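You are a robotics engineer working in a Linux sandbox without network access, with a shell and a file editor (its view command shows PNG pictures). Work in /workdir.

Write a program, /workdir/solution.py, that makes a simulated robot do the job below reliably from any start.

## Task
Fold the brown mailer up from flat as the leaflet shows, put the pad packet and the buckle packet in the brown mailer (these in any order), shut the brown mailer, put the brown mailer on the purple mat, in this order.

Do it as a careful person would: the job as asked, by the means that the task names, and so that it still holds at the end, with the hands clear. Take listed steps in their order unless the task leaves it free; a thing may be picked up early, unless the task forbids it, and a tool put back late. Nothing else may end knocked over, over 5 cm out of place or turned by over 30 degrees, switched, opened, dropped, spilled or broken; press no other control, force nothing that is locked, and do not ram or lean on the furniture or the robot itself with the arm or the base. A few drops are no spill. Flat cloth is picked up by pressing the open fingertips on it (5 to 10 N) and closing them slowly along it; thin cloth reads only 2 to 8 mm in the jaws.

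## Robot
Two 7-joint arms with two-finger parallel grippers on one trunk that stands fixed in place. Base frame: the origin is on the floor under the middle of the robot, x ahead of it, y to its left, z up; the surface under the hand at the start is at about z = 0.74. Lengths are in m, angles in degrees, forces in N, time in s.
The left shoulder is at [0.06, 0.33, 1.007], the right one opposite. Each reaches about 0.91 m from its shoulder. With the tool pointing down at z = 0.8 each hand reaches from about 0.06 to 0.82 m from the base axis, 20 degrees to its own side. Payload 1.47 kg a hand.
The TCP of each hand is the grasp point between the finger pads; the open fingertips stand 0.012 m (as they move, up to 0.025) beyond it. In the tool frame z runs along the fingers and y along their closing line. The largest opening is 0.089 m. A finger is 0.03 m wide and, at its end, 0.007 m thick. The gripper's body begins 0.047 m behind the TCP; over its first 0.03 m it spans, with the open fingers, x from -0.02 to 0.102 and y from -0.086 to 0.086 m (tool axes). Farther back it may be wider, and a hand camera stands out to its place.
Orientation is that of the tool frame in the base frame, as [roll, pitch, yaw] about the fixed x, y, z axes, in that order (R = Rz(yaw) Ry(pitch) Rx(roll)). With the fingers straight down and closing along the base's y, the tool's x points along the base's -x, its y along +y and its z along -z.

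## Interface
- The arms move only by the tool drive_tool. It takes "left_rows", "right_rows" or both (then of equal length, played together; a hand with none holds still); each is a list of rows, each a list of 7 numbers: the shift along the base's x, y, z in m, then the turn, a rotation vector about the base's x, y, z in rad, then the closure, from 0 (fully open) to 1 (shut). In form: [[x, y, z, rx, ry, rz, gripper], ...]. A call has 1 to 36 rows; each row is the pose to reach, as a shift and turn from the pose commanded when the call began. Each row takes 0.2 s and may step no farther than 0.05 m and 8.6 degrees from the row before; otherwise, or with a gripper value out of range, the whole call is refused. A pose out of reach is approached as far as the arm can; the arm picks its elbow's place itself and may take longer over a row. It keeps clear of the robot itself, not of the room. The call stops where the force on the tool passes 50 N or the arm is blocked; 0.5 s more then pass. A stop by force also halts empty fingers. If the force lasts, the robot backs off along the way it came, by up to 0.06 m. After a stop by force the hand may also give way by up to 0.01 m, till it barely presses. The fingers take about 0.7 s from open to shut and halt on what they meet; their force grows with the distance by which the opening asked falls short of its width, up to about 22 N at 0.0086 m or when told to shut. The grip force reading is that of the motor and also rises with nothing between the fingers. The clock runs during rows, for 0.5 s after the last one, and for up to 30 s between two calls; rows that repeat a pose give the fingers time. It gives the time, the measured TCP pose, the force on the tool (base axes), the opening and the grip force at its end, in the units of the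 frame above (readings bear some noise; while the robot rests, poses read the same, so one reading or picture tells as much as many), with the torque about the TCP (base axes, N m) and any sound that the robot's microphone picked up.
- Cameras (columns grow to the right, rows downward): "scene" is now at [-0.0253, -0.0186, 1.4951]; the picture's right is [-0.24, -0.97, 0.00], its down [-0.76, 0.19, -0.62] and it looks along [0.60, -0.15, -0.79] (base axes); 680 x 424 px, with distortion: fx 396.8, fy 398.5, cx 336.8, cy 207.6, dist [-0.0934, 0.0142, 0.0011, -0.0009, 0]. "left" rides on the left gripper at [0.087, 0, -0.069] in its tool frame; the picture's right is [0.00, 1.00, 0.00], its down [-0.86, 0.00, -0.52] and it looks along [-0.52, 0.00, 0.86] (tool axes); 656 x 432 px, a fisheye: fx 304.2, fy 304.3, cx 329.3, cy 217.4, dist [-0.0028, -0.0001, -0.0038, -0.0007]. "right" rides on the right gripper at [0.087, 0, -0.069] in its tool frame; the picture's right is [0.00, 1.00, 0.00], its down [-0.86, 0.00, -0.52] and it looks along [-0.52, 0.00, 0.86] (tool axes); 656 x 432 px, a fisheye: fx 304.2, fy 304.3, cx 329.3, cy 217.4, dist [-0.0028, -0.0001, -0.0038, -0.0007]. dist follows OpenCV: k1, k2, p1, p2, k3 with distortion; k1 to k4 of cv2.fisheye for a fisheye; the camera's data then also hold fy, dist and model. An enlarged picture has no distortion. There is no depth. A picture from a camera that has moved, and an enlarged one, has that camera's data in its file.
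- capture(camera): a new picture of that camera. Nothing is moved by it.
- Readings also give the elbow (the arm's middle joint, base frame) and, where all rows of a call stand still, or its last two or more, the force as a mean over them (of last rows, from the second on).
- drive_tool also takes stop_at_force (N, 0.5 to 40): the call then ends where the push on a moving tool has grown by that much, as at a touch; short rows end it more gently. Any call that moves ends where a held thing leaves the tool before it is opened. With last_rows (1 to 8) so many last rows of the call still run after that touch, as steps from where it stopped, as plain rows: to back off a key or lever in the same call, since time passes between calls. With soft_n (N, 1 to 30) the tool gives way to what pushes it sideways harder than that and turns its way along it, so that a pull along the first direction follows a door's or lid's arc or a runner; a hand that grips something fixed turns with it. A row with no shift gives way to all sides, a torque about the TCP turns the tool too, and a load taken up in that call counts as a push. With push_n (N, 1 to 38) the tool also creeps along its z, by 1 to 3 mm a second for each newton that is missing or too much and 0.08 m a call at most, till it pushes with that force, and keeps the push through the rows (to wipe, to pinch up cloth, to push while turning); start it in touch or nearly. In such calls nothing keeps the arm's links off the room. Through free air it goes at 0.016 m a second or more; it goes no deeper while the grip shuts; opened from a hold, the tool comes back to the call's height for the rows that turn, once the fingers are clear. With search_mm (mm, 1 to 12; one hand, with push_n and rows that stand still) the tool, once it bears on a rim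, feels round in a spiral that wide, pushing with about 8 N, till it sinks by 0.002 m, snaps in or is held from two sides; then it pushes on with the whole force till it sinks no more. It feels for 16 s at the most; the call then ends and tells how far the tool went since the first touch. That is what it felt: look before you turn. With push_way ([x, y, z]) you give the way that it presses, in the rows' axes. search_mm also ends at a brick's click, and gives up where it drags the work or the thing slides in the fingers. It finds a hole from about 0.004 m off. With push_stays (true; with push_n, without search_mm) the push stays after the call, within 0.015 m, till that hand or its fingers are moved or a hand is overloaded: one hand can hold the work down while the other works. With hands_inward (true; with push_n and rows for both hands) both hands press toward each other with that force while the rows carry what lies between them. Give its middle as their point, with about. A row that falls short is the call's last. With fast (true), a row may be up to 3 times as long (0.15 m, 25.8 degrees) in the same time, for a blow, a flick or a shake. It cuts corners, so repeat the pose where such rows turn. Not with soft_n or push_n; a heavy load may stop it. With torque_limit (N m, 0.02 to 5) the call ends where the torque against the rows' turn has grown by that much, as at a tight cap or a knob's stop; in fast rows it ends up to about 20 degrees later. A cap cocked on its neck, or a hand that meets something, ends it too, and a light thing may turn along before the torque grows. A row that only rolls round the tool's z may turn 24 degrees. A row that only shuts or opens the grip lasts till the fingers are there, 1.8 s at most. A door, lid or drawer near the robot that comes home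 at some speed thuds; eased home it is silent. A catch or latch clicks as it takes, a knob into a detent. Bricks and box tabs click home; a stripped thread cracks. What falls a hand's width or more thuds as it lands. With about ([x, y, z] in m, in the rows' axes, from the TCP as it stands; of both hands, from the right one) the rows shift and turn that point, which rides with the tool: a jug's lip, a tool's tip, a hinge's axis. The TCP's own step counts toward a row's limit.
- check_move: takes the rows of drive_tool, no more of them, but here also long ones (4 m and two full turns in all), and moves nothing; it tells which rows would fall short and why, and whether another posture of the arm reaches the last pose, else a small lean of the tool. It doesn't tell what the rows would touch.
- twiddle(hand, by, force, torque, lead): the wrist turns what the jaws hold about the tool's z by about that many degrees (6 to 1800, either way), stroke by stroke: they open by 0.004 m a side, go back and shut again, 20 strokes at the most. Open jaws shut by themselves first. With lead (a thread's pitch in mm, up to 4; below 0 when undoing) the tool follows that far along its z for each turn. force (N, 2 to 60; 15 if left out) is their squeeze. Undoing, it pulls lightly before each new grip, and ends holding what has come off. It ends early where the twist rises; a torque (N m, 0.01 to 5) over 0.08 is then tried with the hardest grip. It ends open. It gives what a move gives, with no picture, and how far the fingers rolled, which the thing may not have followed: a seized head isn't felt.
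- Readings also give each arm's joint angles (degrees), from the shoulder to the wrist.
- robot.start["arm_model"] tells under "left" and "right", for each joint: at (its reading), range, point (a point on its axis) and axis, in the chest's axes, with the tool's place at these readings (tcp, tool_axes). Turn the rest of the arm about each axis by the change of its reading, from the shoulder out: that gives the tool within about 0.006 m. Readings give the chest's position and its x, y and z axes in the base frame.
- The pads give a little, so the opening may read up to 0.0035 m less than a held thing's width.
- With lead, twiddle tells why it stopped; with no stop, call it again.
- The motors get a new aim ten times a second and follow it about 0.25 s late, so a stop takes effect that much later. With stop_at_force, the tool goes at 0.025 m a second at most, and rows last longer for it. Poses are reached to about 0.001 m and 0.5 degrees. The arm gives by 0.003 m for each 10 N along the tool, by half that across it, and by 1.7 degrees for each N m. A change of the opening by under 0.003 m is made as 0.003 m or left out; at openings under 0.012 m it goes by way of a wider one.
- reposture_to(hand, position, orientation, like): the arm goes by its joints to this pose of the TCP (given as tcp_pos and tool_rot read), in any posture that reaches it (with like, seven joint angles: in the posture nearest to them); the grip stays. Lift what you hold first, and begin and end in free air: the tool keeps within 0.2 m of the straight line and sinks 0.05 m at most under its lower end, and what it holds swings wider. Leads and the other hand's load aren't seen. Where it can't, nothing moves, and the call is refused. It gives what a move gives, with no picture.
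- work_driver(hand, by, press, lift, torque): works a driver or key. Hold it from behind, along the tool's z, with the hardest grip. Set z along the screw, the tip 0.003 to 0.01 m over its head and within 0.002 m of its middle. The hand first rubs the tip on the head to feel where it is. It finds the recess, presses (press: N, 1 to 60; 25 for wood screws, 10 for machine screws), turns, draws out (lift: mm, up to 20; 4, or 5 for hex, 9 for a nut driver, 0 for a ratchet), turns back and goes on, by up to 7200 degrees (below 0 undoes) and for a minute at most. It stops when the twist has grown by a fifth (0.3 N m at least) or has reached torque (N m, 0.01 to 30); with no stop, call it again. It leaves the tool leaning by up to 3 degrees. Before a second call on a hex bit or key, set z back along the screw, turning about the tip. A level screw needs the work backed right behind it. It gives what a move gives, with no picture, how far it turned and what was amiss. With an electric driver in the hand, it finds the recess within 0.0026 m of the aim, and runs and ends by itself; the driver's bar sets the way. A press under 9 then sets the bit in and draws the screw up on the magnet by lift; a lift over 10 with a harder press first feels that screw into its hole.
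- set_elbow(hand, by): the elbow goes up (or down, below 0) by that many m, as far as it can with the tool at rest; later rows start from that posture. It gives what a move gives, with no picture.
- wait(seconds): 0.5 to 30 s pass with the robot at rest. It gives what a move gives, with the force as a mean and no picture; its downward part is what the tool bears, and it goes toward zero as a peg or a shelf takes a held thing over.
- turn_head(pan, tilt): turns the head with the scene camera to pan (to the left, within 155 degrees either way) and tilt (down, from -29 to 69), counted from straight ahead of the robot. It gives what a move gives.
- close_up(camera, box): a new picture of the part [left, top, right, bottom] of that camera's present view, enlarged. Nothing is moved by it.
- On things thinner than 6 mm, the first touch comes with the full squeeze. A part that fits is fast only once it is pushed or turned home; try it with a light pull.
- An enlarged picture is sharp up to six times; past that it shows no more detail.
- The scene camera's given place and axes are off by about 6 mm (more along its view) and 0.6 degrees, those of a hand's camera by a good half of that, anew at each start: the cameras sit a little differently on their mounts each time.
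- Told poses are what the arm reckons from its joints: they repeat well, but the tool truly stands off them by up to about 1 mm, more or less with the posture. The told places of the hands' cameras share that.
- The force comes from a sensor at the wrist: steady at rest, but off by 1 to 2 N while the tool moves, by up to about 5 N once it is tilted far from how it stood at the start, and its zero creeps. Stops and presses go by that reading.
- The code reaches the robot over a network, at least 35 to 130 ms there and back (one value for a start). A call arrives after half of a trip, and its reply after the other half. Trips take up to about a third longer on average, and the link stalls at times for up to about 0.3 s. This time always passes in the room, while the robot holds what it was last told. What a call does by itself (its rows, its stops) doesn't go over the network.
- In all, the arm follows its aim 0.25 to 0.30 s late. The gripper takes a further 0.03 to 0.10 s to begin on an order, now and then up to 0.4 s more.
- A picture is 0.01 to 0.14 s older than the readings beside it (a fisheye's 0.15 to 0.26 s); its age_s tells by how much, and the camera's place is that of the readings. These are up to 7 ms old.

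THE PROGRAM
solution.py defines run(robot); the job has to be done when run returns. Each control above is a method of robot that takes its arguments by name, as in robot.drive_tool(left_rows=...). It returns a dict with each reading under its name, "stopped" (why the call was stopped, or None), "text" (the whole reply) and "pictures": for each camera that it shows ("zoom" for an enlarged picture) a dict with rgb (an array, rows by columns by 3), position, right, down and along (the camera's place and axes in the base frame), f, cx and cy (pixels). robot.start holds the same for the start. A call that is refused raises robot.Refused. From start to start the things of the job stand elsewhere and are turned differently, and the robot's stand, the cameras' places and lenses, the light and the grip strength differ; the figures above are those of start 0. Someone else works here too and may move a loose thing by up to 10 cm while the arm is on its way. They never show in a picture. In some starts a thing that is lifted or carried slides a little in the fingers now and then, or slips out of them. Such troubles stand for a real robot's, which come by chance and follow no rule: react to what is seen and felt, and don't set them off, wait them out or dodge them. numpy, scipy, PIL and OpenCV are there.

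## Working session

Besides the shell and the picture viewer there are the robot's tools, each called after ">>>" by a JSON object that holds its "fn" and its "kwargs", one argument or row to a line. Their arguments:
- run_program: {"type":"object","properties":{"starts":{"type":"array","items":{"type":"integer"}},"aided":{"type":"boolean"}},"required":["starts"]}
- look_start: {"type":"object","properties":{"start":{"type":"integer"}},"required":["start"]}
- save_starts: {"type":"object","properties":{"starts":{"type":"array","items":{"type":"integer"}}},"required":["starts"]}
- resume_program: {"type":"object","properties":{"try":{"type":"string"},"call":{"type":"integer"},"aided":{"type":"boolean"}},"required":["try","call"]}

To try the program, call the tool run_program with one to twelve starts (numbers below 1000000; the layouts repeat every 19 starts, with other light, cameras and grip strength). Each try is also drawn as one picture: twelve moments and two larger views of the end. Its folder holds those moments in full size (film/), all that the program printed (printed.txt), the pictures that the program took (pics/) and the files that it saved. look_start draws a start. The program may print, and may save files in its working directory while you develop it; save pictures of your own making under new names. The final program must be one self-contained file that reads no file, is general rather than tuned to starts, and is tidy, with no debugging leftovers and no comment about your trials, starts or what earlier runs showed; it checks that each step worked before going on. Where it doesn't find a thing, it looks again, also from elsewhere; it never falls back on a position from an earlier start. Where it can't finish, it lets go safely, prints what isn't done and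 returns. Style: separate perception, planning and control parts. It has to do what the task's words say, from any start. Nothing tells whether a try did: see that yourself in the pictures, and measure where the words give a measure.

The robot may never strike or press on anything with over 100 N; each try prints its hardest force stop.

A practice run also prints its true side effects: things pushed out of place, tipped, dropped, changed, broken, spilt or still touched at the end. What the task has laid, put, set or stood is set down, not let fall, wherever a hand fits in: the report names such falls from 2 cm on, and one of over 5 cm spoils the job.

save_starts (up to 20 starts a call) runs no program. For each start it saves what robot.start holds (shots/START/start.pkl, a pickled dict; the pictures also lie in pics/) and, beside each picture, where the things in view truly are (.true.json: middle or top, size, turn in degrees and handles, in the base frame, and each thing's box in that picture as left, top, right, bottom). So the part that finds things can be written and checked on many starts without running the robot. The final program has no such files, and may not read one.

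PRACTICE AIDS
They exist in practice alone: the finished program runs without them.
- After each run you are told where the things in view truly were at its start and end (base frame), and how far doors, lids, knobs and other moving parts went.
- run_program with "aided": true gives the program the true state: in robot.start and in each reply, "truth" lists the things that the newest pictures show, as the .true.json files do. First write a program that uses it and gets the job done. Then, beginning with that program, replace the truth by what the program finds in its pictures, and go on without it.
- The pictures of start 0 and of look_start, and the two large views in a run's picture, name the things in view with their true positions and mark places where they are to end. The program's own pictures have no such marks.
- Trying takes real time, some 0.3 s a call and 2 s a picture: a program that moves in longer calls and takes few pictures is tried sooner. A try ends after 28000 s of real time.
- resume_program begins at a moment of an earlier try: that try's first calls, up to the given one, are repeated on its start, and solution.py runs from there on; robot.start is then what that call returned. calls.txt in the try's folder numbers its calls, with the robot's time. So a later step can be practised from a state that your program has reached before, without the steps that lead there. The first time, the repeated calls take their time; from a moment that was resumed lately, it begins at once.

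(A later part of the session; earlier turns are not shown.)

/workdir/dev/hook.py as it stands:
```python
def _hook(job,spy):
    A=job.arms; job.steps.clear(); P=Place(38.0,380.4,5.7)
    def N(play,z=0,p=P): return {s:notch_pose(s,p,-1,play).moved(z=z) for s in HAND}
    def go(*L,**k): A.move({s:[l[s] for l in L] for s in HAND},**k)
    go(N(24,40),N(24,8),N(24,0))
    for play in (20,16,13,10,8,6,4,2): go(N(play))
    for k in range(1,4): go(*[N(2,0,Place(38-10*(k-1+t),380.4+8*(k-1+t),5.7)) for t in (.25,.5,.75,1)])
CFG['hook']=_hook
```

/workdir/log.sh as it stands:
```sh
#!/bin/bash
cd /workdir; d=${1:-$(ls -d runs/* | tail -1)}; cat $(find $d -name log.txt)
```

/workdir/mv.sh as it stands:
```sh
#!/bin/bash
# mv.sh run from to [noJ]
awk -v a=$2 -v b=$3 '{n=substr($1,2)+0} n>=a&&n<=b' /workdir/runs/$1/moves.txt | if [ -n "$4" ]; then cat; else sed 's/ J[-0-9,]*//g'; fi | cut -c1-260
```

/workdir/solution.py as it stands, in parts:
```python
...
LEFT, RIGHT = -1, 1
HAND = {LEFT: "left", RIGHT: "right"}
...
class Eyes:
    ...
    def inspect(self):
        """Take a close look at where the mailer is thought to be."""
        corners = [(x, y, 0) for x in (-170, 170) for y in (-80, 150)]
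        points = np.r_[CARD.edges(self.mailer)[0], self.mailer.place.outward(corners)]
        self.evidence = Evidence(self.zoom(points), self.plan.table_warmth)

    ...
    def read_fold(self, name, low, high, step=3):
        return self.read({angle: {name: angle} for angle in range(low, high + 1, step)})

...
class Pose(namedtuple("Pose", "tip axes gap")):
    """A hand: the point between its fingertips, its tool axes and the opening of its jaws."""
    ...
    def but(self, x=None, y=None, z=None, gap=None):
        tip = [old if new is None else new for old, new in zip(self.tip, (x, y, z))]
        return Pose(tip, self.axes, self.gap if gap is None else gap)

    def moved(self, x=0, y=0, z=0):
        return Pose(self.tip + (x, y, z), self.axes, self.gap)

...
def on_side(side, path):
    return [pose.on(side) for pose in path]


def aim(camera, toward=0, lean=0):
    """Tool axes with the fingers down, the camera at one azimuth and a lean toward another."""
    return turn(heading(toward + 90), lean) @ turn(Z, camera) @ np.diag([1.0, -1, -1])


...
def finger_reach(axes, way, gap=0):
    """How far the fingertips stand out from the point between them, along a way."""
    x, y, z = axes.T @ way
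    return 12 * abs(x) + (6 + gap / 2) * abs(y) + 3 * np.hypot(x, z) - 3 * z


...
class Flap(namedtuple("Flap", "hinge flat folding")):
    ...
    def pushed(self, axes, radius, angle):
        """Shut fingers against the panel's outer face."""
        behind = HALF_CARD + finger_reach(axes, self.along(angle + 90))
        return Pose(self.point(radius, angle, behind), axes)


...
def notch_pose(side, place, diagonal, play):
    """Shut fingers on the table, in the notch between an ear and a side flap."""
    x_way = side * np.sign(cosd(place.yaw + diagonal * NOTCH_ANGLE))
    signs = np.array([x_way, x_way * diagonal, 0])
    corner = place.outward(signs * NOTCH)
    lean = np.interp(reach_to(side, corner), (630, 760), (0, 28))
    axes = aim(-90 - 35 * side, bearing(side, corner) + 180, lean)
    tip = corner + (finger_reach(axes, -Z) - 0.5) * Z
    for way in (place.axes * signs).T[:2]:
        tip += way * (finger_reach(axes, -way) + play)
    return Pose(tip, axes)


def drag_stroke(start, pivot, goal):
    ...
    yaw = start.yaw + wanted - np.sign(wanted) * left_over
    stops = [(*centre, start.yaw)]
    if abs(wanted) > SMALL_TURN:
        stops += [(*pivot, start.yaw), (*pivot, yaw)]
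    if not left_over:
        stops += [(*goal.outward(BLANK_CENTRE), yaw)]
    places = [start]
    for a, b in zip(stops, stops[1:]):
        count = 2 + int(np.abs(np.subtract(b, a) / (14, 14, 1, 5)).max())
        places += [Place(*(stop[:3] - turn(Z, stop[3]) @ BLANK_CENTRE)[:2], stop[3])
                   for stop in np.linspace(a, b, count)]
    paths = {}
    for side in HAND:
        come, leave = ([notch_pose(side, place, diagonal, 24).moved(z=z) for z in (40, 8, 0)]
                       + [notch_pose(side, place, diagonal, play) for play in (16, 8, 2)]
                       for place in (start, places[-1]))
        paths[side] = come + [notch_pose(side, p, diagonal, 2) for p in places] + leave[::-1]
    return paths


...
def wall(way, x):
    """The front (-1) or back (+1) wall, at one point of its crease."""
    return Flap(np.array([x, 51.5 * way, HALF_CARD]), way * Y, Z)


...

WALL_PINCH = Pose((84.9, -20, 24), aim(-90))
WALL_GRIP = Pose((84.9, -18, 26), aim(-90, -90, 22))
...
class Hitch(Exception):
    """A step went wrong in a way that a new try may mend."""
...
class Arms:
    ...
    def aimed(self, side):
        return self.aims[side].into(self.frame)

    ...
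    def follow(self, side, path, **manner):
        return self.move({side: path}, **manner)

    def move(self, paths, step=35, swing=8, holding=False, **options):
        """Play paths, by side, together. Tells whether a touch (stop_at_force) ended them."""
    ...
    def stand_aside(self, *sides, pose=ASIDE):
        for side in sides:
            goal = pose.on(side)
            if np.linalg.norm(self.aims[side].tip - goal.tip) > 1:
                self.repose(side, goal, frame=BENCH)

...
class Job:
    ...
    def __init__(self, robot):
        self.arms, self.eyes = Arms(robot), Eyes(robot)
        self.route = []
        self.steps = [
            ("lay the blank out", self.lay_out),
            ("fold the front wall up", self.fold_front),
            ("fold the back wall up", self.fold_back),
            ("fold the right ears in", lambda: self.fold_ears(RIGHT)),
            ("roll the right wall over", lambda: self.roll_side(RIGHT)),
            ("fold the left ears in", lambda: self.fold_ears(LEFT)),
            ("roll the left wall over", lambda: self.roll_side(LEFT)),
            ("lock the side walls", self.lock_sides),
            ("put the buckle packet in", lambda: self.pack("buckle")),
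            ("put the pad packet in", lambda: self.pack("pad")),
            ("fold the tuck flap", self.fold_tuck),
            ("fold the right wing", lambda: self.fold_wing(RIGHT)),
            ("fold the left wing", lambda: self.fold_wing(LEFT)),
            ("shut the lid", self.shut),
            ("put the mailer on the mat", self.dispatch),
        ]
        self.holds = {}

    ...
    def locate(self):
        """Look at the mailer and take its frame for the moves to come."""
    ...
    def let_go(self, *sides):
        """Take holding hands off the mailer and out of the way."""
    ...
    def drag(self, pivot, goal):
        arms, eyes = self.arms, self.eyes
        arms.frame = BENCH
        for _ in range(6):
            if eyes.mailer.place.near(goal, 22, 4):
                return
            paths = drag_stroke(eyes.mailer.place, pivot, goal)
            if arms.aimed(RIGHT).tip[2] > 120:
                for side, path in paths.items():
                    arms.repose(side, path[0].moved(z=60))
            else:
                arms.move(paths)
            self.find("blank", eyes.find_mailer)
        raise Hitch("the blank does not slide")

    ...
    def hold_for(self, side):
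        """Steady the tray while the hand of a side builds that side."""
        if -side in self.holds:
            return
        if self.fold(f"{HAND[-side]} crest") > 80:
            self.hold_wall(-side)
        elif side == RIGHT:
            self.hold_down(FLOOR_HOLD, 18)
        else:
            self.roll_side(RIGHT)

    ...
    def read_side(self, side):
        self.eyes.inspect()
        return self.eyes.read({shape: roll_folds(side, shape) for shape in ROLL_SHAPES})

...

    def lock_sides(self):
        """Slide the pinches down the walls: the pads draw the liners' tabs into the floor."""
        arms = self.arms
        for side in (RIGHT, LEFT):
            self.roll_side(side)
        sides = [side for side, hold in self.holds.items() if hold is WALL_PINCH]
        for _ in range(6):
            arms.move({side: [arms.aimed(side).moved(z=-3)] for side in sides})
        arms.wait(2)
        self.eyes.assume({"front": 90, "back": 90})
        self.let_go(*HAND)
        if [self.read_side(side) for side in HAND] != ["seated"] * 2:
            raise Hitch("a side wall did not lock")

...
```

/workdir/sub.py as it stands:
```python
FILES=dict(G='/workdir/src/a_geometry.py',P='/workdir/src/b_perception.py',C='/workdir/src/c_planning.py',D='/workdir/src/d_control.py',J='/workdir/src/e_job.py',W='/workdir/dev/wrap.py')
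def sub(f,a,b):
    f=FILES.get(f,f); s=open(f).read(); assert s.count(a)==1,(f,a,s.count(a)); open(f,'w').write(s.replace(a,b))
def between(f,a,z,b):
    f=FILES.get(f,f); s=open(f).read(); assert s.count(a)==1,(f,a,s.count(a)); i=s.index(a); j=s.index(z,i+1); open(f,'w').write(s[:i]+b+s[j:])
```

```bash
cd /workdir; rm dev/hook.py
grep -n "^def nudge" -A16 dev/st.py; for r in 035 036 037 038 039 040 041 042; do echo "== $r"; grep -v "^  *[lr][a-z]* \|^left\|^right" runs/${r}_*/log.txt | cut -c1-150 | tail -12; done | cut -c1-150 | head -110
```

```text
106:def nudge_poses():
107-    def Bk(a): return against((112,51.5,1.5),Y,Z,aim(-90,10,40),120,a)
108-    def Fr(a): return against((60,-51.5,1.5),-Y,Z,aim(-90,-60,20),45,a)
109-    return [Bk(60).but(x=165,y=0),Bk(66).but(x=165),Bk(66)],[Bk(a) for a in (76,84,90,94,94,94,86,80)]+[Bk(80).but(x=165),Bk(80).but(x=165,y=0)],[Fr(55).but(z=90),Fr(55)],[Fr(a) for a in (70,80,87,93,93,93,82,70)]+[Fr(70).but(z=90)]
110:def nudge(b,s):
111-    hand=H[s>0]
112-    for P in nudge_poses():
113-        b.go(**{hand:[mirror(q,s) for q in P[:5]]}); b.show(hand); b.state()
114-        if P[5:]: b.go(**{hand:[mirror(q,s) for q in P[5:]]}); b.state('rel')
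115-def roll(b,s,again=False):
116-    hand=H[s>0]
117-    def go(qs):
118-        assert b.go(**{hand:[mirror(q,s) for q in qs]}); b.show(hand); b.state()
119-    A,B,C,D=roll_path()
120-    if again:
121-        P=[span((xi,-20,zi),(xo,-20,zo),-90) for xi,zi,xo,zo in ((125,115,167,83),(118,76,160,42),(108,72,150,39),(98,69,140,37),(88,68,130,38),(77,68,120,40),(66,67,110,42),(56,65,100,44),(48,60,93,46),(46,54,92,46))]
122-        go(P[:5]); go(P[5:]+C[-1:])
123-    else: go(A+B+C)
124-    go(D[:9]); go(D[9:])
125-def press(b,s):
126-    hand=H[s>0]; q=b.at(hand)
== 035
#22  r cmd 84.9,-20.0,24.0 meas 70.6,-18.2,39.0 g 35.5 F -13.5,-1.3,25.5 
#22 :  | box -36.3,2.9,6.0 yaw -90 tilt 3
["right joints allow a turn about the tool's z of: [320.0, -70.0]", 'stops so far: 1, the hardest at 50 N']
#23  r cmd 84.9,-20.0,18.0 meas 71.4,-17.7,38.9 g 35.5 F -8.4,-4.3,38.1 
#23 :  | box -36.3,2.9,6.0 yaw -90 tilt 3
["right joints allow a turn about the tool's z of: [360.0, -70.0]", 'stops so far: 1, the hardest at 50 N']
#24  r cmd 84.9,-20.0,24.0 meas 71.6,-17.6,39.0 g 35.5 F -11.7,-0.2,25.9 
#24 :  | box -36.3,2.9,6.0 yaw -90 tilt 3
["right joints allow a turn about the tool's z of: [320.0, -70.0]", 'stops so far: 1, the hardest at 50 N']
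#25 open: F=76 RFe=74 Lo=0 Ro=49 Rt=42 | box -32.3,1.9,2.0 yaw -90 tilt 1
   #26 (left the tool, row 3)
#27 away: B=79 LFe=-24 LBe=-32 Ro=44 Rt=20 Ri=2 | box -21.2,-2.0,1.0 yaw -90 tilt 0
== 036
[]
#22  r cmd 84.9,-20.0,24.0 meas 80.1,-19.4,25.6 g 19.2 F -5.8,1.7,4.5 
#22 : Rt=90 Ri=74 | box -0.2,-0.4,1.0 yaw -91 tilt 0
[]
#23  r cmd 84.9,-20.0,18.0 meas 80.3,-19.6,25.5 g 18.7 F 0.7,-3.9,19.4 
#23 : Ri=75 | box -0.2,-0.4,1.0 yaw -91 tilt 0
[]
#24  r cmd 84.9,-20.0,24.0 meas 80.4,-19.6,25.5 g 18.7 F -4.1,0.9,5.5 
#24 : Rt=89 Ri=76 | box -0.2,-0.4,1.0 yaw -91 tilt 0
[]
#25 open: Ri=73 | box -0.2,-0.4,1.0 yaw -91 tilt 0
#26 away: Ro=51 Rt=55 Ri=42 | box 0.8,-0.4,1.0 yaw -91 tilt 0
== 037
#3  r cmd 82.2,-19.9,22.1 meas 82.2,-19.9,22.2 g 22.8 F 0.5,0.5,1.0 
#3 : RFe=89 RBe=89 Ro=89 Rt=98 Ri=61 | box 3.8,0.6,1.0 yaw -91 tilt 0
#4  r cmd 89.8,-20.0,25.0 meas 87.4,-20.0,24.2 g 20.8 F -2.3,0.4,-0.7 
#4 : Rt=92 Ri=71 | box 7.8,0.7,3.0 yaw -90 tilt 1
#5  r cmd 91.0,-20.0,25.1 meas 88.2,-20.4,24.9 g 19.9 F -2.8,0.7,-0.4 
#5 : Lo=1 Rt=89 Ri=75 | box 8.8,0.7,3.0 yaw -91 tilt 1
#6  r cmd 84.9,-20.0,25.0 meas 85.9,-19.5,24.3 g 19.2 F 4.0,-0.5,2.3 
#6 : Rt=87 Ri=78 | box 5.8,0.7,2.0 yaw -91 tilt 1
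#7  r cmd 84.9,-20.0,18.0 meas 85.5,-19.5,22.1 g 18.7 F 6.1,-2.9,12.9 
#7 : Rt=83 Ri=82 | box 4.8,0.7,1.0 yaw -90 tilt 0
#8 open: Ro=88 Rt=84 Ri=68 | box 5.8,0.7,1.0 yaw -91 tilt 0
#9 away: Ro=51 Rt=56 Ri=44 Lw=-1 | box 8.8,0.7,1.0 yaw -91 tilt 0
== 038
#19 pre: B=83 Lt=1 Li=1 Rt=74 Ri=106 | box -0.3,0.1,2.0 yaw -91 tilt 0
#20 a 11 it 5.1 N 4.8: Lo=5 Lt=7 Li=7 | box -0.3,0.1,1.0 yaw -91 tilt 0
#21 a 22 it 5.7 N 3.3: Lo=12 Lt=12 Li=11 | box -0.3,0.1,2.0 yaw -91 tilt 0
#22 a 33 it 7.0 N 1.9: Lo=20 Lt=15 Li=14 | box -0.3,0.1,2.0 yaw -91 tilt 0
#23 a 44 it 9.0 N 2.4: Lo=28 Lt=20 Li=14 | box -0.3,0.1,1.0 yaw -91 tilt 0
#24 cracked: Lo=10 Lt=7 Li=1 | box -0.3,0.1,2.0 yaw -91 tilt 0
#25  l cmd -142.1,-27.0,78.2 meas -142.3,-26.6,78.2 g 60.4 F -1.1,-0.8,0.2 
#25 : Lo=30 Lt=17 Li=9 Rt=75 Ri=106 | box -0.3,0.1,2.0 yaw -91 tilt 0
#26  l cmd -37.3,-27.0,103.1 meas -37.8,-26.2,103.3 g 60.4 F -1.4,-0.2,0.5 J -50,41,86,127,-45,54,-119
#26 : lid=1 Lo=89 Lt=20 Li=12 | box -0.3,0.1,2.0 yaw -91 tilt 0
   #28 LAG left 27.813587080867737 14.102184209744738 ['time: 267.2', 'left hand out of reach, approached as far as the arm can: row 11 (row 11: the a
File "solution.py", line 332, in run | File "solution.py", line 321, in roll | File "solution.py", line 318, in go | File "solution.py", line 121, in 
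== 039
#24 cracked: Lo=10 Lt=7 Li=1 | box -0.4,0.4,2.0 yaw -91 tilt 0
#25  l cmd -142.1,-27.0,78.2 meas -142.4,-27.3,78.4 g 60.4 F -1.2,-0.6,0.0 
#25 : Lo=30 Lt=17 Li=9 | box -0.4,0.4,2.0 yaw -91 tilt 1
#26  l cmd -37.3,-27.0,103.1 meas -37.7,-27.2,103.6 g 60.4 F -0.7,-0.5,0.3 J -50,42,86,127,-46,55,-118
#26 : lid=1 Lo=91 Rt=75 Ri=106 | box -0.4,0.4,2.0 yaw -91 tilt 1
#28  l cmd -69.0,-20.0,47.2 meas -69.8,-20.2,47.0 g 46.4 F 0.2,0.6,0.8 
#28 : LFe=89 LBe=90 Lo=86 Lt=78 Li=34 Rt=76 Ri=105 | box -0.4,0.4,1.0 yaw -91 tilt 0
#29  l cmd -85.0,-20.0,23.1 meas -84.2,-20.5,22.1 g 11.2 F 2.7,0.4,-1.0 
#29 : F=83 B=84 Lo=90 Lt=71 Li=107 | box -0.4,0.4,3.0 yaw -91 tilt 1
#30  l cmd -84.9,-20.0,24.0 meas -85.6,-20.3,23.0 g 9.2 F 1.6,0.1,-2.6 
#30 : Li=109 Rt=76 Ri=104 | box -0.4,0.4,3.0 yaw -91 tilt 1
#31 away: B=83 Lt=71 | box -1.4,0.4,2.0 yaw -91 tilt 0
== 040
   #9 STOPPED stopped in row 6 (left hand): the force on the tool passed its limit at 56 N (the readings are from after the stop); the commanded pose 
   #10 STOPPED stopped in row 3 (left hand): the force on the tool passed its limit at 51 N (the readings are from after the stop); the commanded pose
#10  l cmd -92.1,-14.4,47.5 meas -92.1,-14.4,46.8 g 21.1 F -0.7,-0.2,4.8 
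#10  r cmd 88.7,-15.7,25.7 meas 88.7,-15.7,25.2 g 9.6 F 3.0,-0.3,2.6 
#10 : F=90 LFe=82 Lo=25 Lt=130 Li=-10 | box 4.0,2.7,2.0 yaw -91 tilt 0
   #11 STOPPED stopped in row 3 (left hand): the force on the tool passed its limit at 70 N (the readings are from after the stop); the commanded pose
#11  l cmd -91.8,-10.8,43.9 meas -91.8,-10.8,43.2 g 20.8 F -1.5,-2.1,4.3 
#11 pressed: F=92 LFe=81 Lo=23 Lt=144 Li=-22 | box 5.9,5.7,2.0 yaw -91 tilt 0
#13  r cmd 88.7,-15.7,12.0 meas 90.0,-13.3,25.1 g 9.6 F 11.0,-9.2,30.7 
#13 pressed: Lt=146 Li=-24 | box 5.9,5.7,1.0 yaw -91 tilt 0
#15 away: F=90 Lo=37 Lt=83 Li=7 | box 4.9,5.7,1.0 yaw -91 tilt 0
#16 away: B=92 LFe=84 Rt=75 | box 5.9,5.7,1.0 yaw -91 tilt 0
== 041
#1  r cmd 84.7,-18.5,23.0 meas 84.7,-18.5,25.0 g 9.6 F 2.1,-1.1,7.9 
frame 0.4774 0.0400 -90.99
#2  l cmd -75.0,-20.0,70.0 meas -74.9,-20.2,69.8 g 0.0 F 0.1,-0.1,0.0 
#2 : F=90 B=92 LBe=89 Lo=52 Lt=48 Li=64 Lw=1 | box 0.1,-0.4,1.0 yaw -91 tilt 0
#3  l cmd -69.0,-20.0,47.2 meas -68.8,-20.0,47.6 g 46.4 F 0.3,-0.1,0.0 
#3 : Lo=32 Lt=38 Li=53 | box -0.9,-0.4,1.0 yaw -91 tilt 0
#4  l cmd -85.0,-20.0,23.1 meas -84.8,-20.1,23.1 g 11.5 F 0.6,0.0,0.5 
#4 : Lo=16 Lt=49 Li=69 | box -0.9,-0.4,1.0 yaw -91 tilt 0
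#5  l cmd -84.9,-20.0,24.0 meas -85.0,-20.2,24.2 g 3.2 F -0.4,-0.3,-0.3 
#5 : LFe=90 Lo=20 | box -0.9,-0.4,2.0 yaw -91 tilt 0
#6 away: F=91 B=90 Lo=30 Lt=38 Li=54 | box -0.9,-0.4,1.0 yaw -91 tilt 0
File "solution.py", line 338, in run | AssertionError | 
== 042
#20  r cmd 81.0,-20.0,61.0 meas 81.0,-19.8,61.3 g 0.0 F 0.3,-0.2,0.8 
#20 : F=91 | box 0.3,0.0,1.0 yaw -91 tilt 0
#21  r cmd 81.0,-20.0,58.0 meas 80.4,-19.6,60.7 g 0.0 F 0.7,-1.1,4.8 
#21 : Rt=79 Ri=100 | box -0.7,-0.0,1.0 yaw -91 tilt 0
   #22 ['heard: click']
#22  r cmd 81.0,-20.0,55.0 meas 80.1,-19.5,60.4 g 0.0 F 1.7,-3.0,10.2 
#22 : Rt=80 Ri=99 | box -0.7,-0.0,1.0 yaw -91 tilt 0
#23  r cmd 81.0,-20.0,52.0 meas 79.9,-19.3,59.1 g 0.0 F 2.8,-4.5,14.2 
#23 : Rt=93 Ri=86 | box -0.7,-0.0,1.0 yaw -91 tilt 0
#24  r cmd 81.0,-20.0,49.0 meas 79.8,-19.2,58.8 g 0.0 F 4.2,-6.3,21.2 
#24 : Rt=94 Ri=85 | box -0.7,-0.0,1.0 yaw -91 tilt 0
#26 rel:  | box 0.3,0.0,1.0 yaw -91 tilt 0
```

```bash
cd /workdir; python3 - <<'E'
from sub import *
sub('C','tip = corner + (finger_reach(axes, -Z) - 0.5) * Z','tip = corner + (finger_reach(axes, -Z) + 0.3) * Z')
sub('C','''    paths = {}
    for side in HAND:
        come, leave = ([notch_pose(side, place, diagonal, 24).moved(z=z) for z in (40, 8, 0)]
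                       + [notch_pose(side, place, diagonal, play) for play in (16, 8, 2)]
''','''    paths = {}
    for side in HAND:
        come, leave = ([notch_pose(side, place, diagonal, 22).moved(z=z) for z in (40, 8, 1)]
                       + [notch_pose(side, place, diagonal, play) for play in range(22, 0, -4)]
''')
sub('C','(14, 14, 1, 5)).max())','(5.5, 5.5, 1, 2.2)).max())')
sub('C','''WALL_PINCH = Pose(''','''def wall_nudges():
    """The left hand's path to push the back wall upright by its wing, and then the front wall."""
    def back(angle):
        return wall(1, 112).pushed(aim(-90, 10, 40), 120, angle)

    def front(angle):
        return wall(-1, 60).pushed(aim(-90, -60, 20), 45, angle)

    path = [back(60).but(x=165, y=0), back(66).but(x=165)]
    path += [back(a) for a in (66, 76, 84, 90, 94, 94, 94, 86, 80)]
    path += [back(80).but(x=165), back(80).but(x=165, y=0), front(55).but(z=90)]
    path += [front(a) for a in (55, 70, 80, 87, 93, 93, 93, 82, 70)]
    return on_side(LEFT, path + [front(70).but(z=90), front(70).but(x=170, z=120)])


WALL_PINCH = Pose(''')
sub('J','crest") > 80:','crest") > 60:')
sub('J','''            ("lock the side walls", self.lock_sides),''','''            ("square the walls", self.square_walls),
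            ("lock the side walls", self.lock_sides),''')
sub('J','''    def lock_sides(self):''','''    def square_walls(self):
        """Push the front and back walls upright, so that their ears sink under the crests."""
        arms, eyes = self.arms, self.eyes
        self.hold_for(LEFT)
        self.let_go(LEFT)
        self.read_side(LEFT)
        self.locate()
        arms.follow(LEFT, wall_nudges())
        arms.stand_aside(LEFT)
        eyes.inspect()
        if min(eyes.read_fold(name, 70, 100, 2) for name in ("back", "front")) < 84:
            raise Hitch("the walls lean outward")

    def lock_sides(self):''')
sub('J','''        for _ in range(6):
            arms.move({side: [arms.aimed(side).moved(z=-3)] for side in sides})''','''        for _ in range(7):
            arms.move({side: [arms.aimed(side).moved(1.6 * side, -0.5, -3)] for side in sides})''')
E
sed -i "s/'what': 'lock the side walls', 'left': 8/'what': 'lock the side walls', 'left': 9/" runs/052_start*/states.txt; ./mk "truth=True,tries=1" 052_start10 "lock the side"; tail -1 solution.py | cut -c1-100
```

```text
resume at call 149
CFG.update(resume={'n': 149, 'what': 'lock the side walls', 'left': 9, 'place': [1.5152207217237683,
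```

>>> {"fn": "resume_program", "kwargs": {
  "try": "052_start10",
  "call": 149,
  "aided": true
}}

```text
start 10: the program ran to its end; ended at 348 s after 10 calls; force stops 1, the hardest at 50 N; side effects: none; picture: runs/054_start10/film.png
truly, at the start (base frame, m): brown mailer middle [0.483, 0.019, 0.741], turned -103.0 degrees; pad packet middle [0.728, 0.32, 0.748], turned -75.0 degrees; brown mailer inside top [0.486, 0.018, 0.743], turned -103.0 degrees; buckle packet middle [0.71, 0.427, 0.748], turned -177.0 degrees; purple mat top [0.57, -0.35, 0.742], turned -90.0 degrees; brown mailer right wall top middle [0.449, -0.126, 0.741], turned to -0.0 degrees (shut 90.0, open 0.0); brown mailer right outer wall middle [0.456, -0.095, 0.741], turned to -0.0 degrees (shut 90.0, open 0.0); brown mailer right inner wall middle [0.441, -0.156, 0.741], turned to -0.0 degrees (shut 90.0, open 0.0); brown mailer right front ear middle [0.382, -0.068, 0.741], turned to -0.0 degrees (shut 90.0, open 0.0); brown mailer right back ear middle [0.535, -0.104, 0.741], turned to 0.0 degrees (shut 90.0, open 0.0); brown mailer front wall middle [0.405, 0.037, 0.741], turned to 0.0 degrees (shut 90.0, open 0.0); brown mailer back wall middle [0.561, 0.0, 0.741], turned to -0.0 degrees (shut 90.0, open 0.0); brown mailer right lid wing middle [0.615, -0.113, 0.741], turned to 0.0 degrees (shut 90.0, open 0.0); lamp box middle [0.46, 0.771, 0.761], turned -3.0 degrees; brown mailer lid middle [0.637, -0.017, 0.741], turned to -0.0 degrees (shut 90.0, open 0.0); pad box middle [0.46, 0.859, 0.756], turned -2.0 degrees
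truly, at the end (base frame, m): brown mailer middle [0.461, 0.009, 0.742], turned -94.0 degrees; pad packet middle [0.728, 0.32, 0.748], turned -75.0 degrees; brown mailer inside top [0.465, 0.008, 0.743], turned -94.0 degrees; buckle packet middle [0.71, 0.427, 0.748], turned -177.0 degrees; purple mat top [0.57, -0.35, 0.742], turned -90.0 degrees; brown mailer left inner wall middle [0.473, 0.188, 0.742], turned to 0.0 degrees (shut 90.0, open 0.0); brown mailer right inner wall middle [0.449, -0.171, 0.742], turned to -0.0 degrees (shut 90.0, open 0.0); brown mailer left wall top middle [0.471, 0.157, 0.742], turned to -0.0 degrees (shut 90.0, open 0.0); brown mailer right wall top middle [0.451, -0.14, 0.742], turned to -0.0 degrees (shut 90.0, open 0.0); brown mailer left outer wall middle [0.469, 0.125, 0.742], turned to 0.0 degrees (shut 90.0, open 0.0); brown mailer left front ear middle [0.39, 0.121, 0.742], turned to 0.2 degrees (shut 90.0, open 0.0); brown mailer right outer wall middle [0.453, -0.108, 0.742], turned to 0.2 degrees (shut 90.0, open 0.0); brown mailer right front ear middle [0.375, -0.093, 0.742], turned to 0.0 degrees (shut 90.0, open 0.0); brown mailer right back ear middle [0.532, -0.104, 0.742], turned to 0.6 degrees (shut 90.0, open 0.0); brown mailer left back ear middle [0.547, 0.11, 0.742], turned to 0.0 degrees (shut 90.0, open 0.0); brown mailer right lid wing middle [0.613, -0.1, 0.742], turned to 0.1 degrees (shut 90.0, open 0.0)
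truly, parts that move: brown mailer right wall top turns from 90 (shut) to 0 (open) degrees: -0 at the start, -0 to -0 on the way, -0 at the end; brown mailer right outer wall turns from 90 (shut) to 0 (open) degrees: -0 at the start, -0 to 0.4 on the way, 0.2 at the end; brown mailer right inner wall turns from 90 (shut) to 0 (open) degrees: -0 at the start, -0 to -0 on the way, -0 at the end; brown mailer right front ear turns from 90 (shut) to 0 (open) degrees: -0 at the start, -0 to 0.1 on the way, 0 at the end; brown mailer right back ear turns from 90 (shut) to 0 (open) degrees: 0 at the start, 0 to 0.7 on the way, 0.6 at the end; brown mailer front wall turns from 90 (shut) to 0 (open) degrees: 0 at the start, -0.1 to 0 on the way, 0 at the end; brown mailer back wall turns from 90 (shut) to 0 (open) degrees: -0 at the start, -0 to -0 on the way, -0 at the end; brown mailer right lid wing turns from 90 (shut) to 0 (open) degrees: 0 at the start, 0 to 0.1 on the way, 0.1 at the end
```

```bash
cd /workdir; echo 149 > runs/054_start10/base; ./log.sh | cut -c1-170; ./mv.sh 054_start10 1 42 | sed 's/<[a-z_]* / /'
```

```text
#1 t=0 real=1 square the walls
  #5 read flat {'LW': 0, 'LC': 0, 'LL': 0}
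  #6 TRACK FAIL err 10.3,7.8,0.9
  #10 find -12.0,415.8,-19.2 err -3.0,-45.2,-15.2
  #10 HITCH the mailer is not where it was
GIVEUP the mailer is not where it was
#2 let_go l -86.0,-20.2,103.4 g84.4 F-0.1,-0.1,0.3 |  box -8.8,460.8,-4.0 pad -320.0,728.0,15.0 z8 t0 buc -427.0,710.0,-87.0 z8 t0 pur 350.0,570.0,0.0 z2 tNone
#3 let_go l -170.2,-35.7,120.5 g84.4 F0.4,0.0,0.1 | 
#4 repose l -250.1,-41.9,170.7 g84.4 F0.3,0.0,-0.1 | 
#7 let_go r 84.4,-20.1,102.7 g84.4 F0.4,0.0,0.0 | 
#8 let_go r 170.8,-35.8,119.9 g84.4 F0.5,0.1,-0.4 | 
#9 repose r 249.7,-15.3,170.0 g84.4 F0.5,0.1,-0.6 | 
```

```bash
cd /workdir && wc -l src/* && cat mk && cat dev/wrap.py
```

```text
  154 src/a_geometry.py
  465 src/b_perception.py
  509 src/c_planning.py
  191 src/d_control.py
  460 src/e_job.py
 1779 total
#!/bin/bash
# mk final | mk "cfg python" [run step]
cd /workdir; cat src/[a-e]_*.py > solution.py
if [ "$1" != final ]; then cat dev/wrap.py >> solution.py; [ -f dev/hook.py ] && cat dev/hook.py >> solution.py; echo "CFG.update($1)" >> solution.py
 if [ -n "$2" ]; then l=$(grep "$3" runs/$2*/states.txt | head -1); echo "CFG.update(resume=$l)" >> solution.py; base=$(cat runs/$2*/base 2>/dev/null || echo 0); echo "resume at call $(( $(echo "$l" | sed "s/{'n': \([0-9]*\).*/\1/") + base ))"; fi
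fi; python3 -m py_compile solution.py


# ---------------- dev wrapper ----------------
import pickle as _pk, time as _t, traceback as _tb, sys as _sys
CFG=dict(stop=None,verbose=1,resume=None,tries=4,truth=False,hook=None)
def log(*a):
    with open('log.txt','a') as f: print(*a,file=f)
TN={'front wall':'front','back wall':'back','lid':'lid','tuck flap':'tuck'}
for _w in ('left','right'):
    TN.update({f'{_w} outer wall':f'{_w} wall',f'{_w} wall top':f'{_w} crest',f'{_w} inner wall':f'{_w} liner',f'{_w} lid wing':f'{_w} wing',f'{_w} front ear':f'{_w} front ear',f'{_w} back ear':f'{_w} back ear'})
def short(n): return ''.join(w[0] for w in n.split()).upper()+('g' if 'wing' in n else '') if ' ' in n else n[:4]
def v3(v): return ','.join('%.1f'%a for a in v)
def tplace(t):
    p=to_bench(t.get('centre',t.get('top'))); return Place(p[0],p[1],wrap(t['yaw']+90))
def true_mailer(T):
    if 'brown mailer' not in T: return None
    c=tplace(T['brown mailer']); folds={v:T['brown mailer '+k]['now'] for k,v in TN.items() if 'brown mailer '+k in T}
    ax=[T['brown mailer '+k]['axis'] for k in ('front wall','back wall','left outer wall','right outer wall','lid','tuck flap') if 'brown mailer '+k in T]
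    yaw=c.yaw+np.mean([0]+[wrap(azimuth(a)-c.yaw,90) for a in ax])
    piv={'front wall':(0,-51.5,0),'back wall':(0,51.5,0),'left outer wall':(-88.2,0,0),'right outer wall':(88.2,0,0)}
    o=np.mean([c.origin]+[to_bench(T['brown mailer '+k]['pivot'])-turn(Z,yaw)@v for k,v in piv.items() if 'brown mailer '+k in T],0)
    return Mailer(Place(o[0],o[1],yaw),folds)
class Spy:
    def __init__(s,r): s.r=r; s.n=0; s.start=r.start; s.Refused=r.Refused; s.T={t['name']:t for t in r.start.get('truth') or []}; s.all=dict(s.T); s.seen={}; s.time=0; s.job=None
    def __getattr__(s,name):
        def f(**k):
            r=getattr(s.r,name)(**k); s.n+=1; s.time=r.get('time',s.time)
            if r.get('truth'): s.T={t['name']:t for t in r['truth']}; s.all.update(s.T)
            ex=[l[:170] for l in r['text'].split('\n') if not l.startswith(('left_','right_','chest','head','truth','time','right j','left j','stops so'))]
            if name in('drive_tool','reposture_to','wait'):
                o=''; m=true_mailer(s.T)
                if m:
                    ch={n:a for n,a in m.folds.items() if abs(a-s.seen.get(n,0))>1.5}; s.seen.update(ch)
                    o=' '.join('%s=%.0f'%(short(n),a) for n,a in ch.items())
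                    if not m.place.near(s.seen.get('P',BENCH),1.5,.7): s.seen['P']=m.place; o+=' box '+v3(m.place)
                    if s.T['brown mailer']['tilt']>1: o+=' tilt %d'%s.T['brown mailer']['tilt']
                for n in ('pad packet','buckle packet','purple mat'):
                    if n in s.T and not tplace(s.T[n]).near(s.seen.get(n,BENCH),2,3): s.seen[n]=tplace(s.T[n]); o+=' %s %s z%.0f t%s'%(n[:3],v3(s.seen[n]),to_bench(s.T[n].get('centre',s.T[n].get('top')))[2],s.T[n].get('tilt'))
                hs=[h for h in HAND.values() if h+'_rows' in k or k.get('hand')==h]
                fr=_sys._getframe(1); names=[]
                while fr:
                    if fr.f_code.co_name not in('move','follow','<lambda>','run','attempt','f','<module>','both'): names.append(fr.f_code.co_name)
                    if fr.f_code.co_name=='attempt': break
                    fr=fr.f_back
                with open('moves.txt','a') as fo: print('#%d'%s.n,'<'.join(names[:2]),' '.join('%s %s g%.1f F%s J%s'%(h[0],v3(s.job.arms.frame.inward(to_bench(r[h+'_tcp_pos'])+fingertip_length(r[h+'_finger_gap']*1000)*(BENCH_AXES.T@Rotation.from_euler('xyz',r[h+'_tool_rot'],degrees=True).as_matrix()[:,2]))),r[h+'_finger_gap']*1000,v3(np.array(r[h+'_ft_force'])@BENCH_AXES),','.join('%.0f'%a for a in r[h+'_joint angles'])) for h in hs),'|',o,file=fo)
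                if ex and not (names[0]=='lift' and 'left the tool' in ex[0]): log('  #%d'%s.n,names[:2],ex)
            return r
        return f
def run(robot):
    spy=Spy(robot); job=Job(spy); spy.job=job; E=job.eyes; t0=_t.time()
    def dump(tag,**k): _pk.dump(dict(place=tuple(E.mailer.place),folds=E.mailer.folds,mounts=E.mounts,T=spy.T,all=spy.all,tw=E.plan.table_warmth if E.plan else 0,step=job.steps[0][0],**k),open('%03d_%s.pkl'%(spy.n,tag),'wb'))
    def after(name,fn):
        old=getattr(E,name)
        def f(*a,**k): r=old(*a,**k); fn(r,*a); return r
        setattr(E,name,f)
    def err(tag):
        m=true_mailer(spy.T); p=E.mailer.place
        log('  #%d %s'%(spy.n,tag),'err '+v3((p.x-m.place.x,p.y-m.place.y,wrap(p.yaw-m.place.yaw))) if m else v3(p))
    after('view',lambda v,*a:dump(v.camera,pic=v.picture)); after('zoom',lambda v,*a:dump('zoom',pic=v.picture))
    after('find_mailer',lambda r,*a:err('find %s'%(r and v3(r)))); after('calibrate',lambda r,*a:err('calib %s'%r))
    oldtrack=E.track
    def track(*a):
        r=oldtrack(*a); err('track' if r else 'TRACK FAIL'); return r
    E.track=track
    oldread=E.read
    def read(options):
        c=oldread(options); m=true_mailer(spy.all)
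        log('  #%d read'%spy.n,c,{short(n):round(m.folds.get(n,999)) for n in options[c]} if m else list(options[c])[0])
        if CFG['truth']:
            c=min(options,key=lambda k:sum(abs(a-m.folds.get(n,a))*(.1 if 'ear' in n else 1) for n,a in options[k].items())+1e-3*(k!=c)); E.assume(options[c])
        return c
    E.read=read
    oldfit=fit_packet
    def fitp(view,name,*a,**k):
        p,c=oldfit(view,name,*a,**k); t=spy.T.get(name+' packet'); t=t and tplace(t)
        log('  #%d packet %s %s %.2f'%(spy.n,name,view.camera,c),'err '+v3((p.x-t.x,p.y-t.y,wrap(p.yaw-t.yaw,180))) if t else v3(p)); return p,c
    globals()['fit_packet']=fitp
    oldinit=Hitch.__init__
    def hinit(s,*a): oldinit(s,*a); log('  #%d HITCH'%spy.n,*a)
    Hitch.__init__=hinit
    try:
        if CFG['resume']:
            R=CFG['resume']; E.mailer=Mailer(Place(*R['place']),R['folds']); E.mounts={k:np.array(v) for k,v in R['mounts'].items()}; job.route=E.mailer.place.outward(BLANK_CENTRE)[None]
            job.arms.frame=E.mailer.place; job.arms.aims={s:Pose(a,np.array(b),g) for s,(a,b,g) in R['aims'].items()}
            job.holds={k:globals()[v] for k,v in R.get('holds',[R['holder']] if R.get('holder') else [])}; del job.steps[:-R['left']]; E.survey()
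        if CFG['hook']: CFG['hook'](job,spy)
        while job.steps:
            what,step=job.steps[0]
            with open('states.txt','a') as f: print(repr(dict(n=spy.n,what=what,left=len(job.steps),place=[float(v) for v in E.mailer.place],folds={k:float(v) for k,v in E.mailer.folds.items()},mounts={k:v.tolist() for k,v in E.mounts.items()},aims={s:(p.tip.tolist(),p.axes.tolist(),p.gap) for s,p in job.arms.aims.items()},holds=[(sd,[k for k,v in globals().items() if v is h][0]) for sd,h in job.holds.items()])),file=f)
            if what==CFG['stop']: break
            log('#%d t=%.0f real=%.0f %s'%(spy.n,spy.time,_t.time()-t0,what))
            job.attempt(step,CFG['tries']); job.steps.pop(0)
        log('#%d t=%.0f real=%.0f END'%(spy.n,spy.time,_t.time()-t0))
    except GiveUp as e: log('GIVEUP',e)
    except Exception: log(' | '.join(l.strip()[-110:] for l in _tb.format_exc().split('\n')[3:] if l.strip().startswith('File') or not l.startswith(' ')))
```

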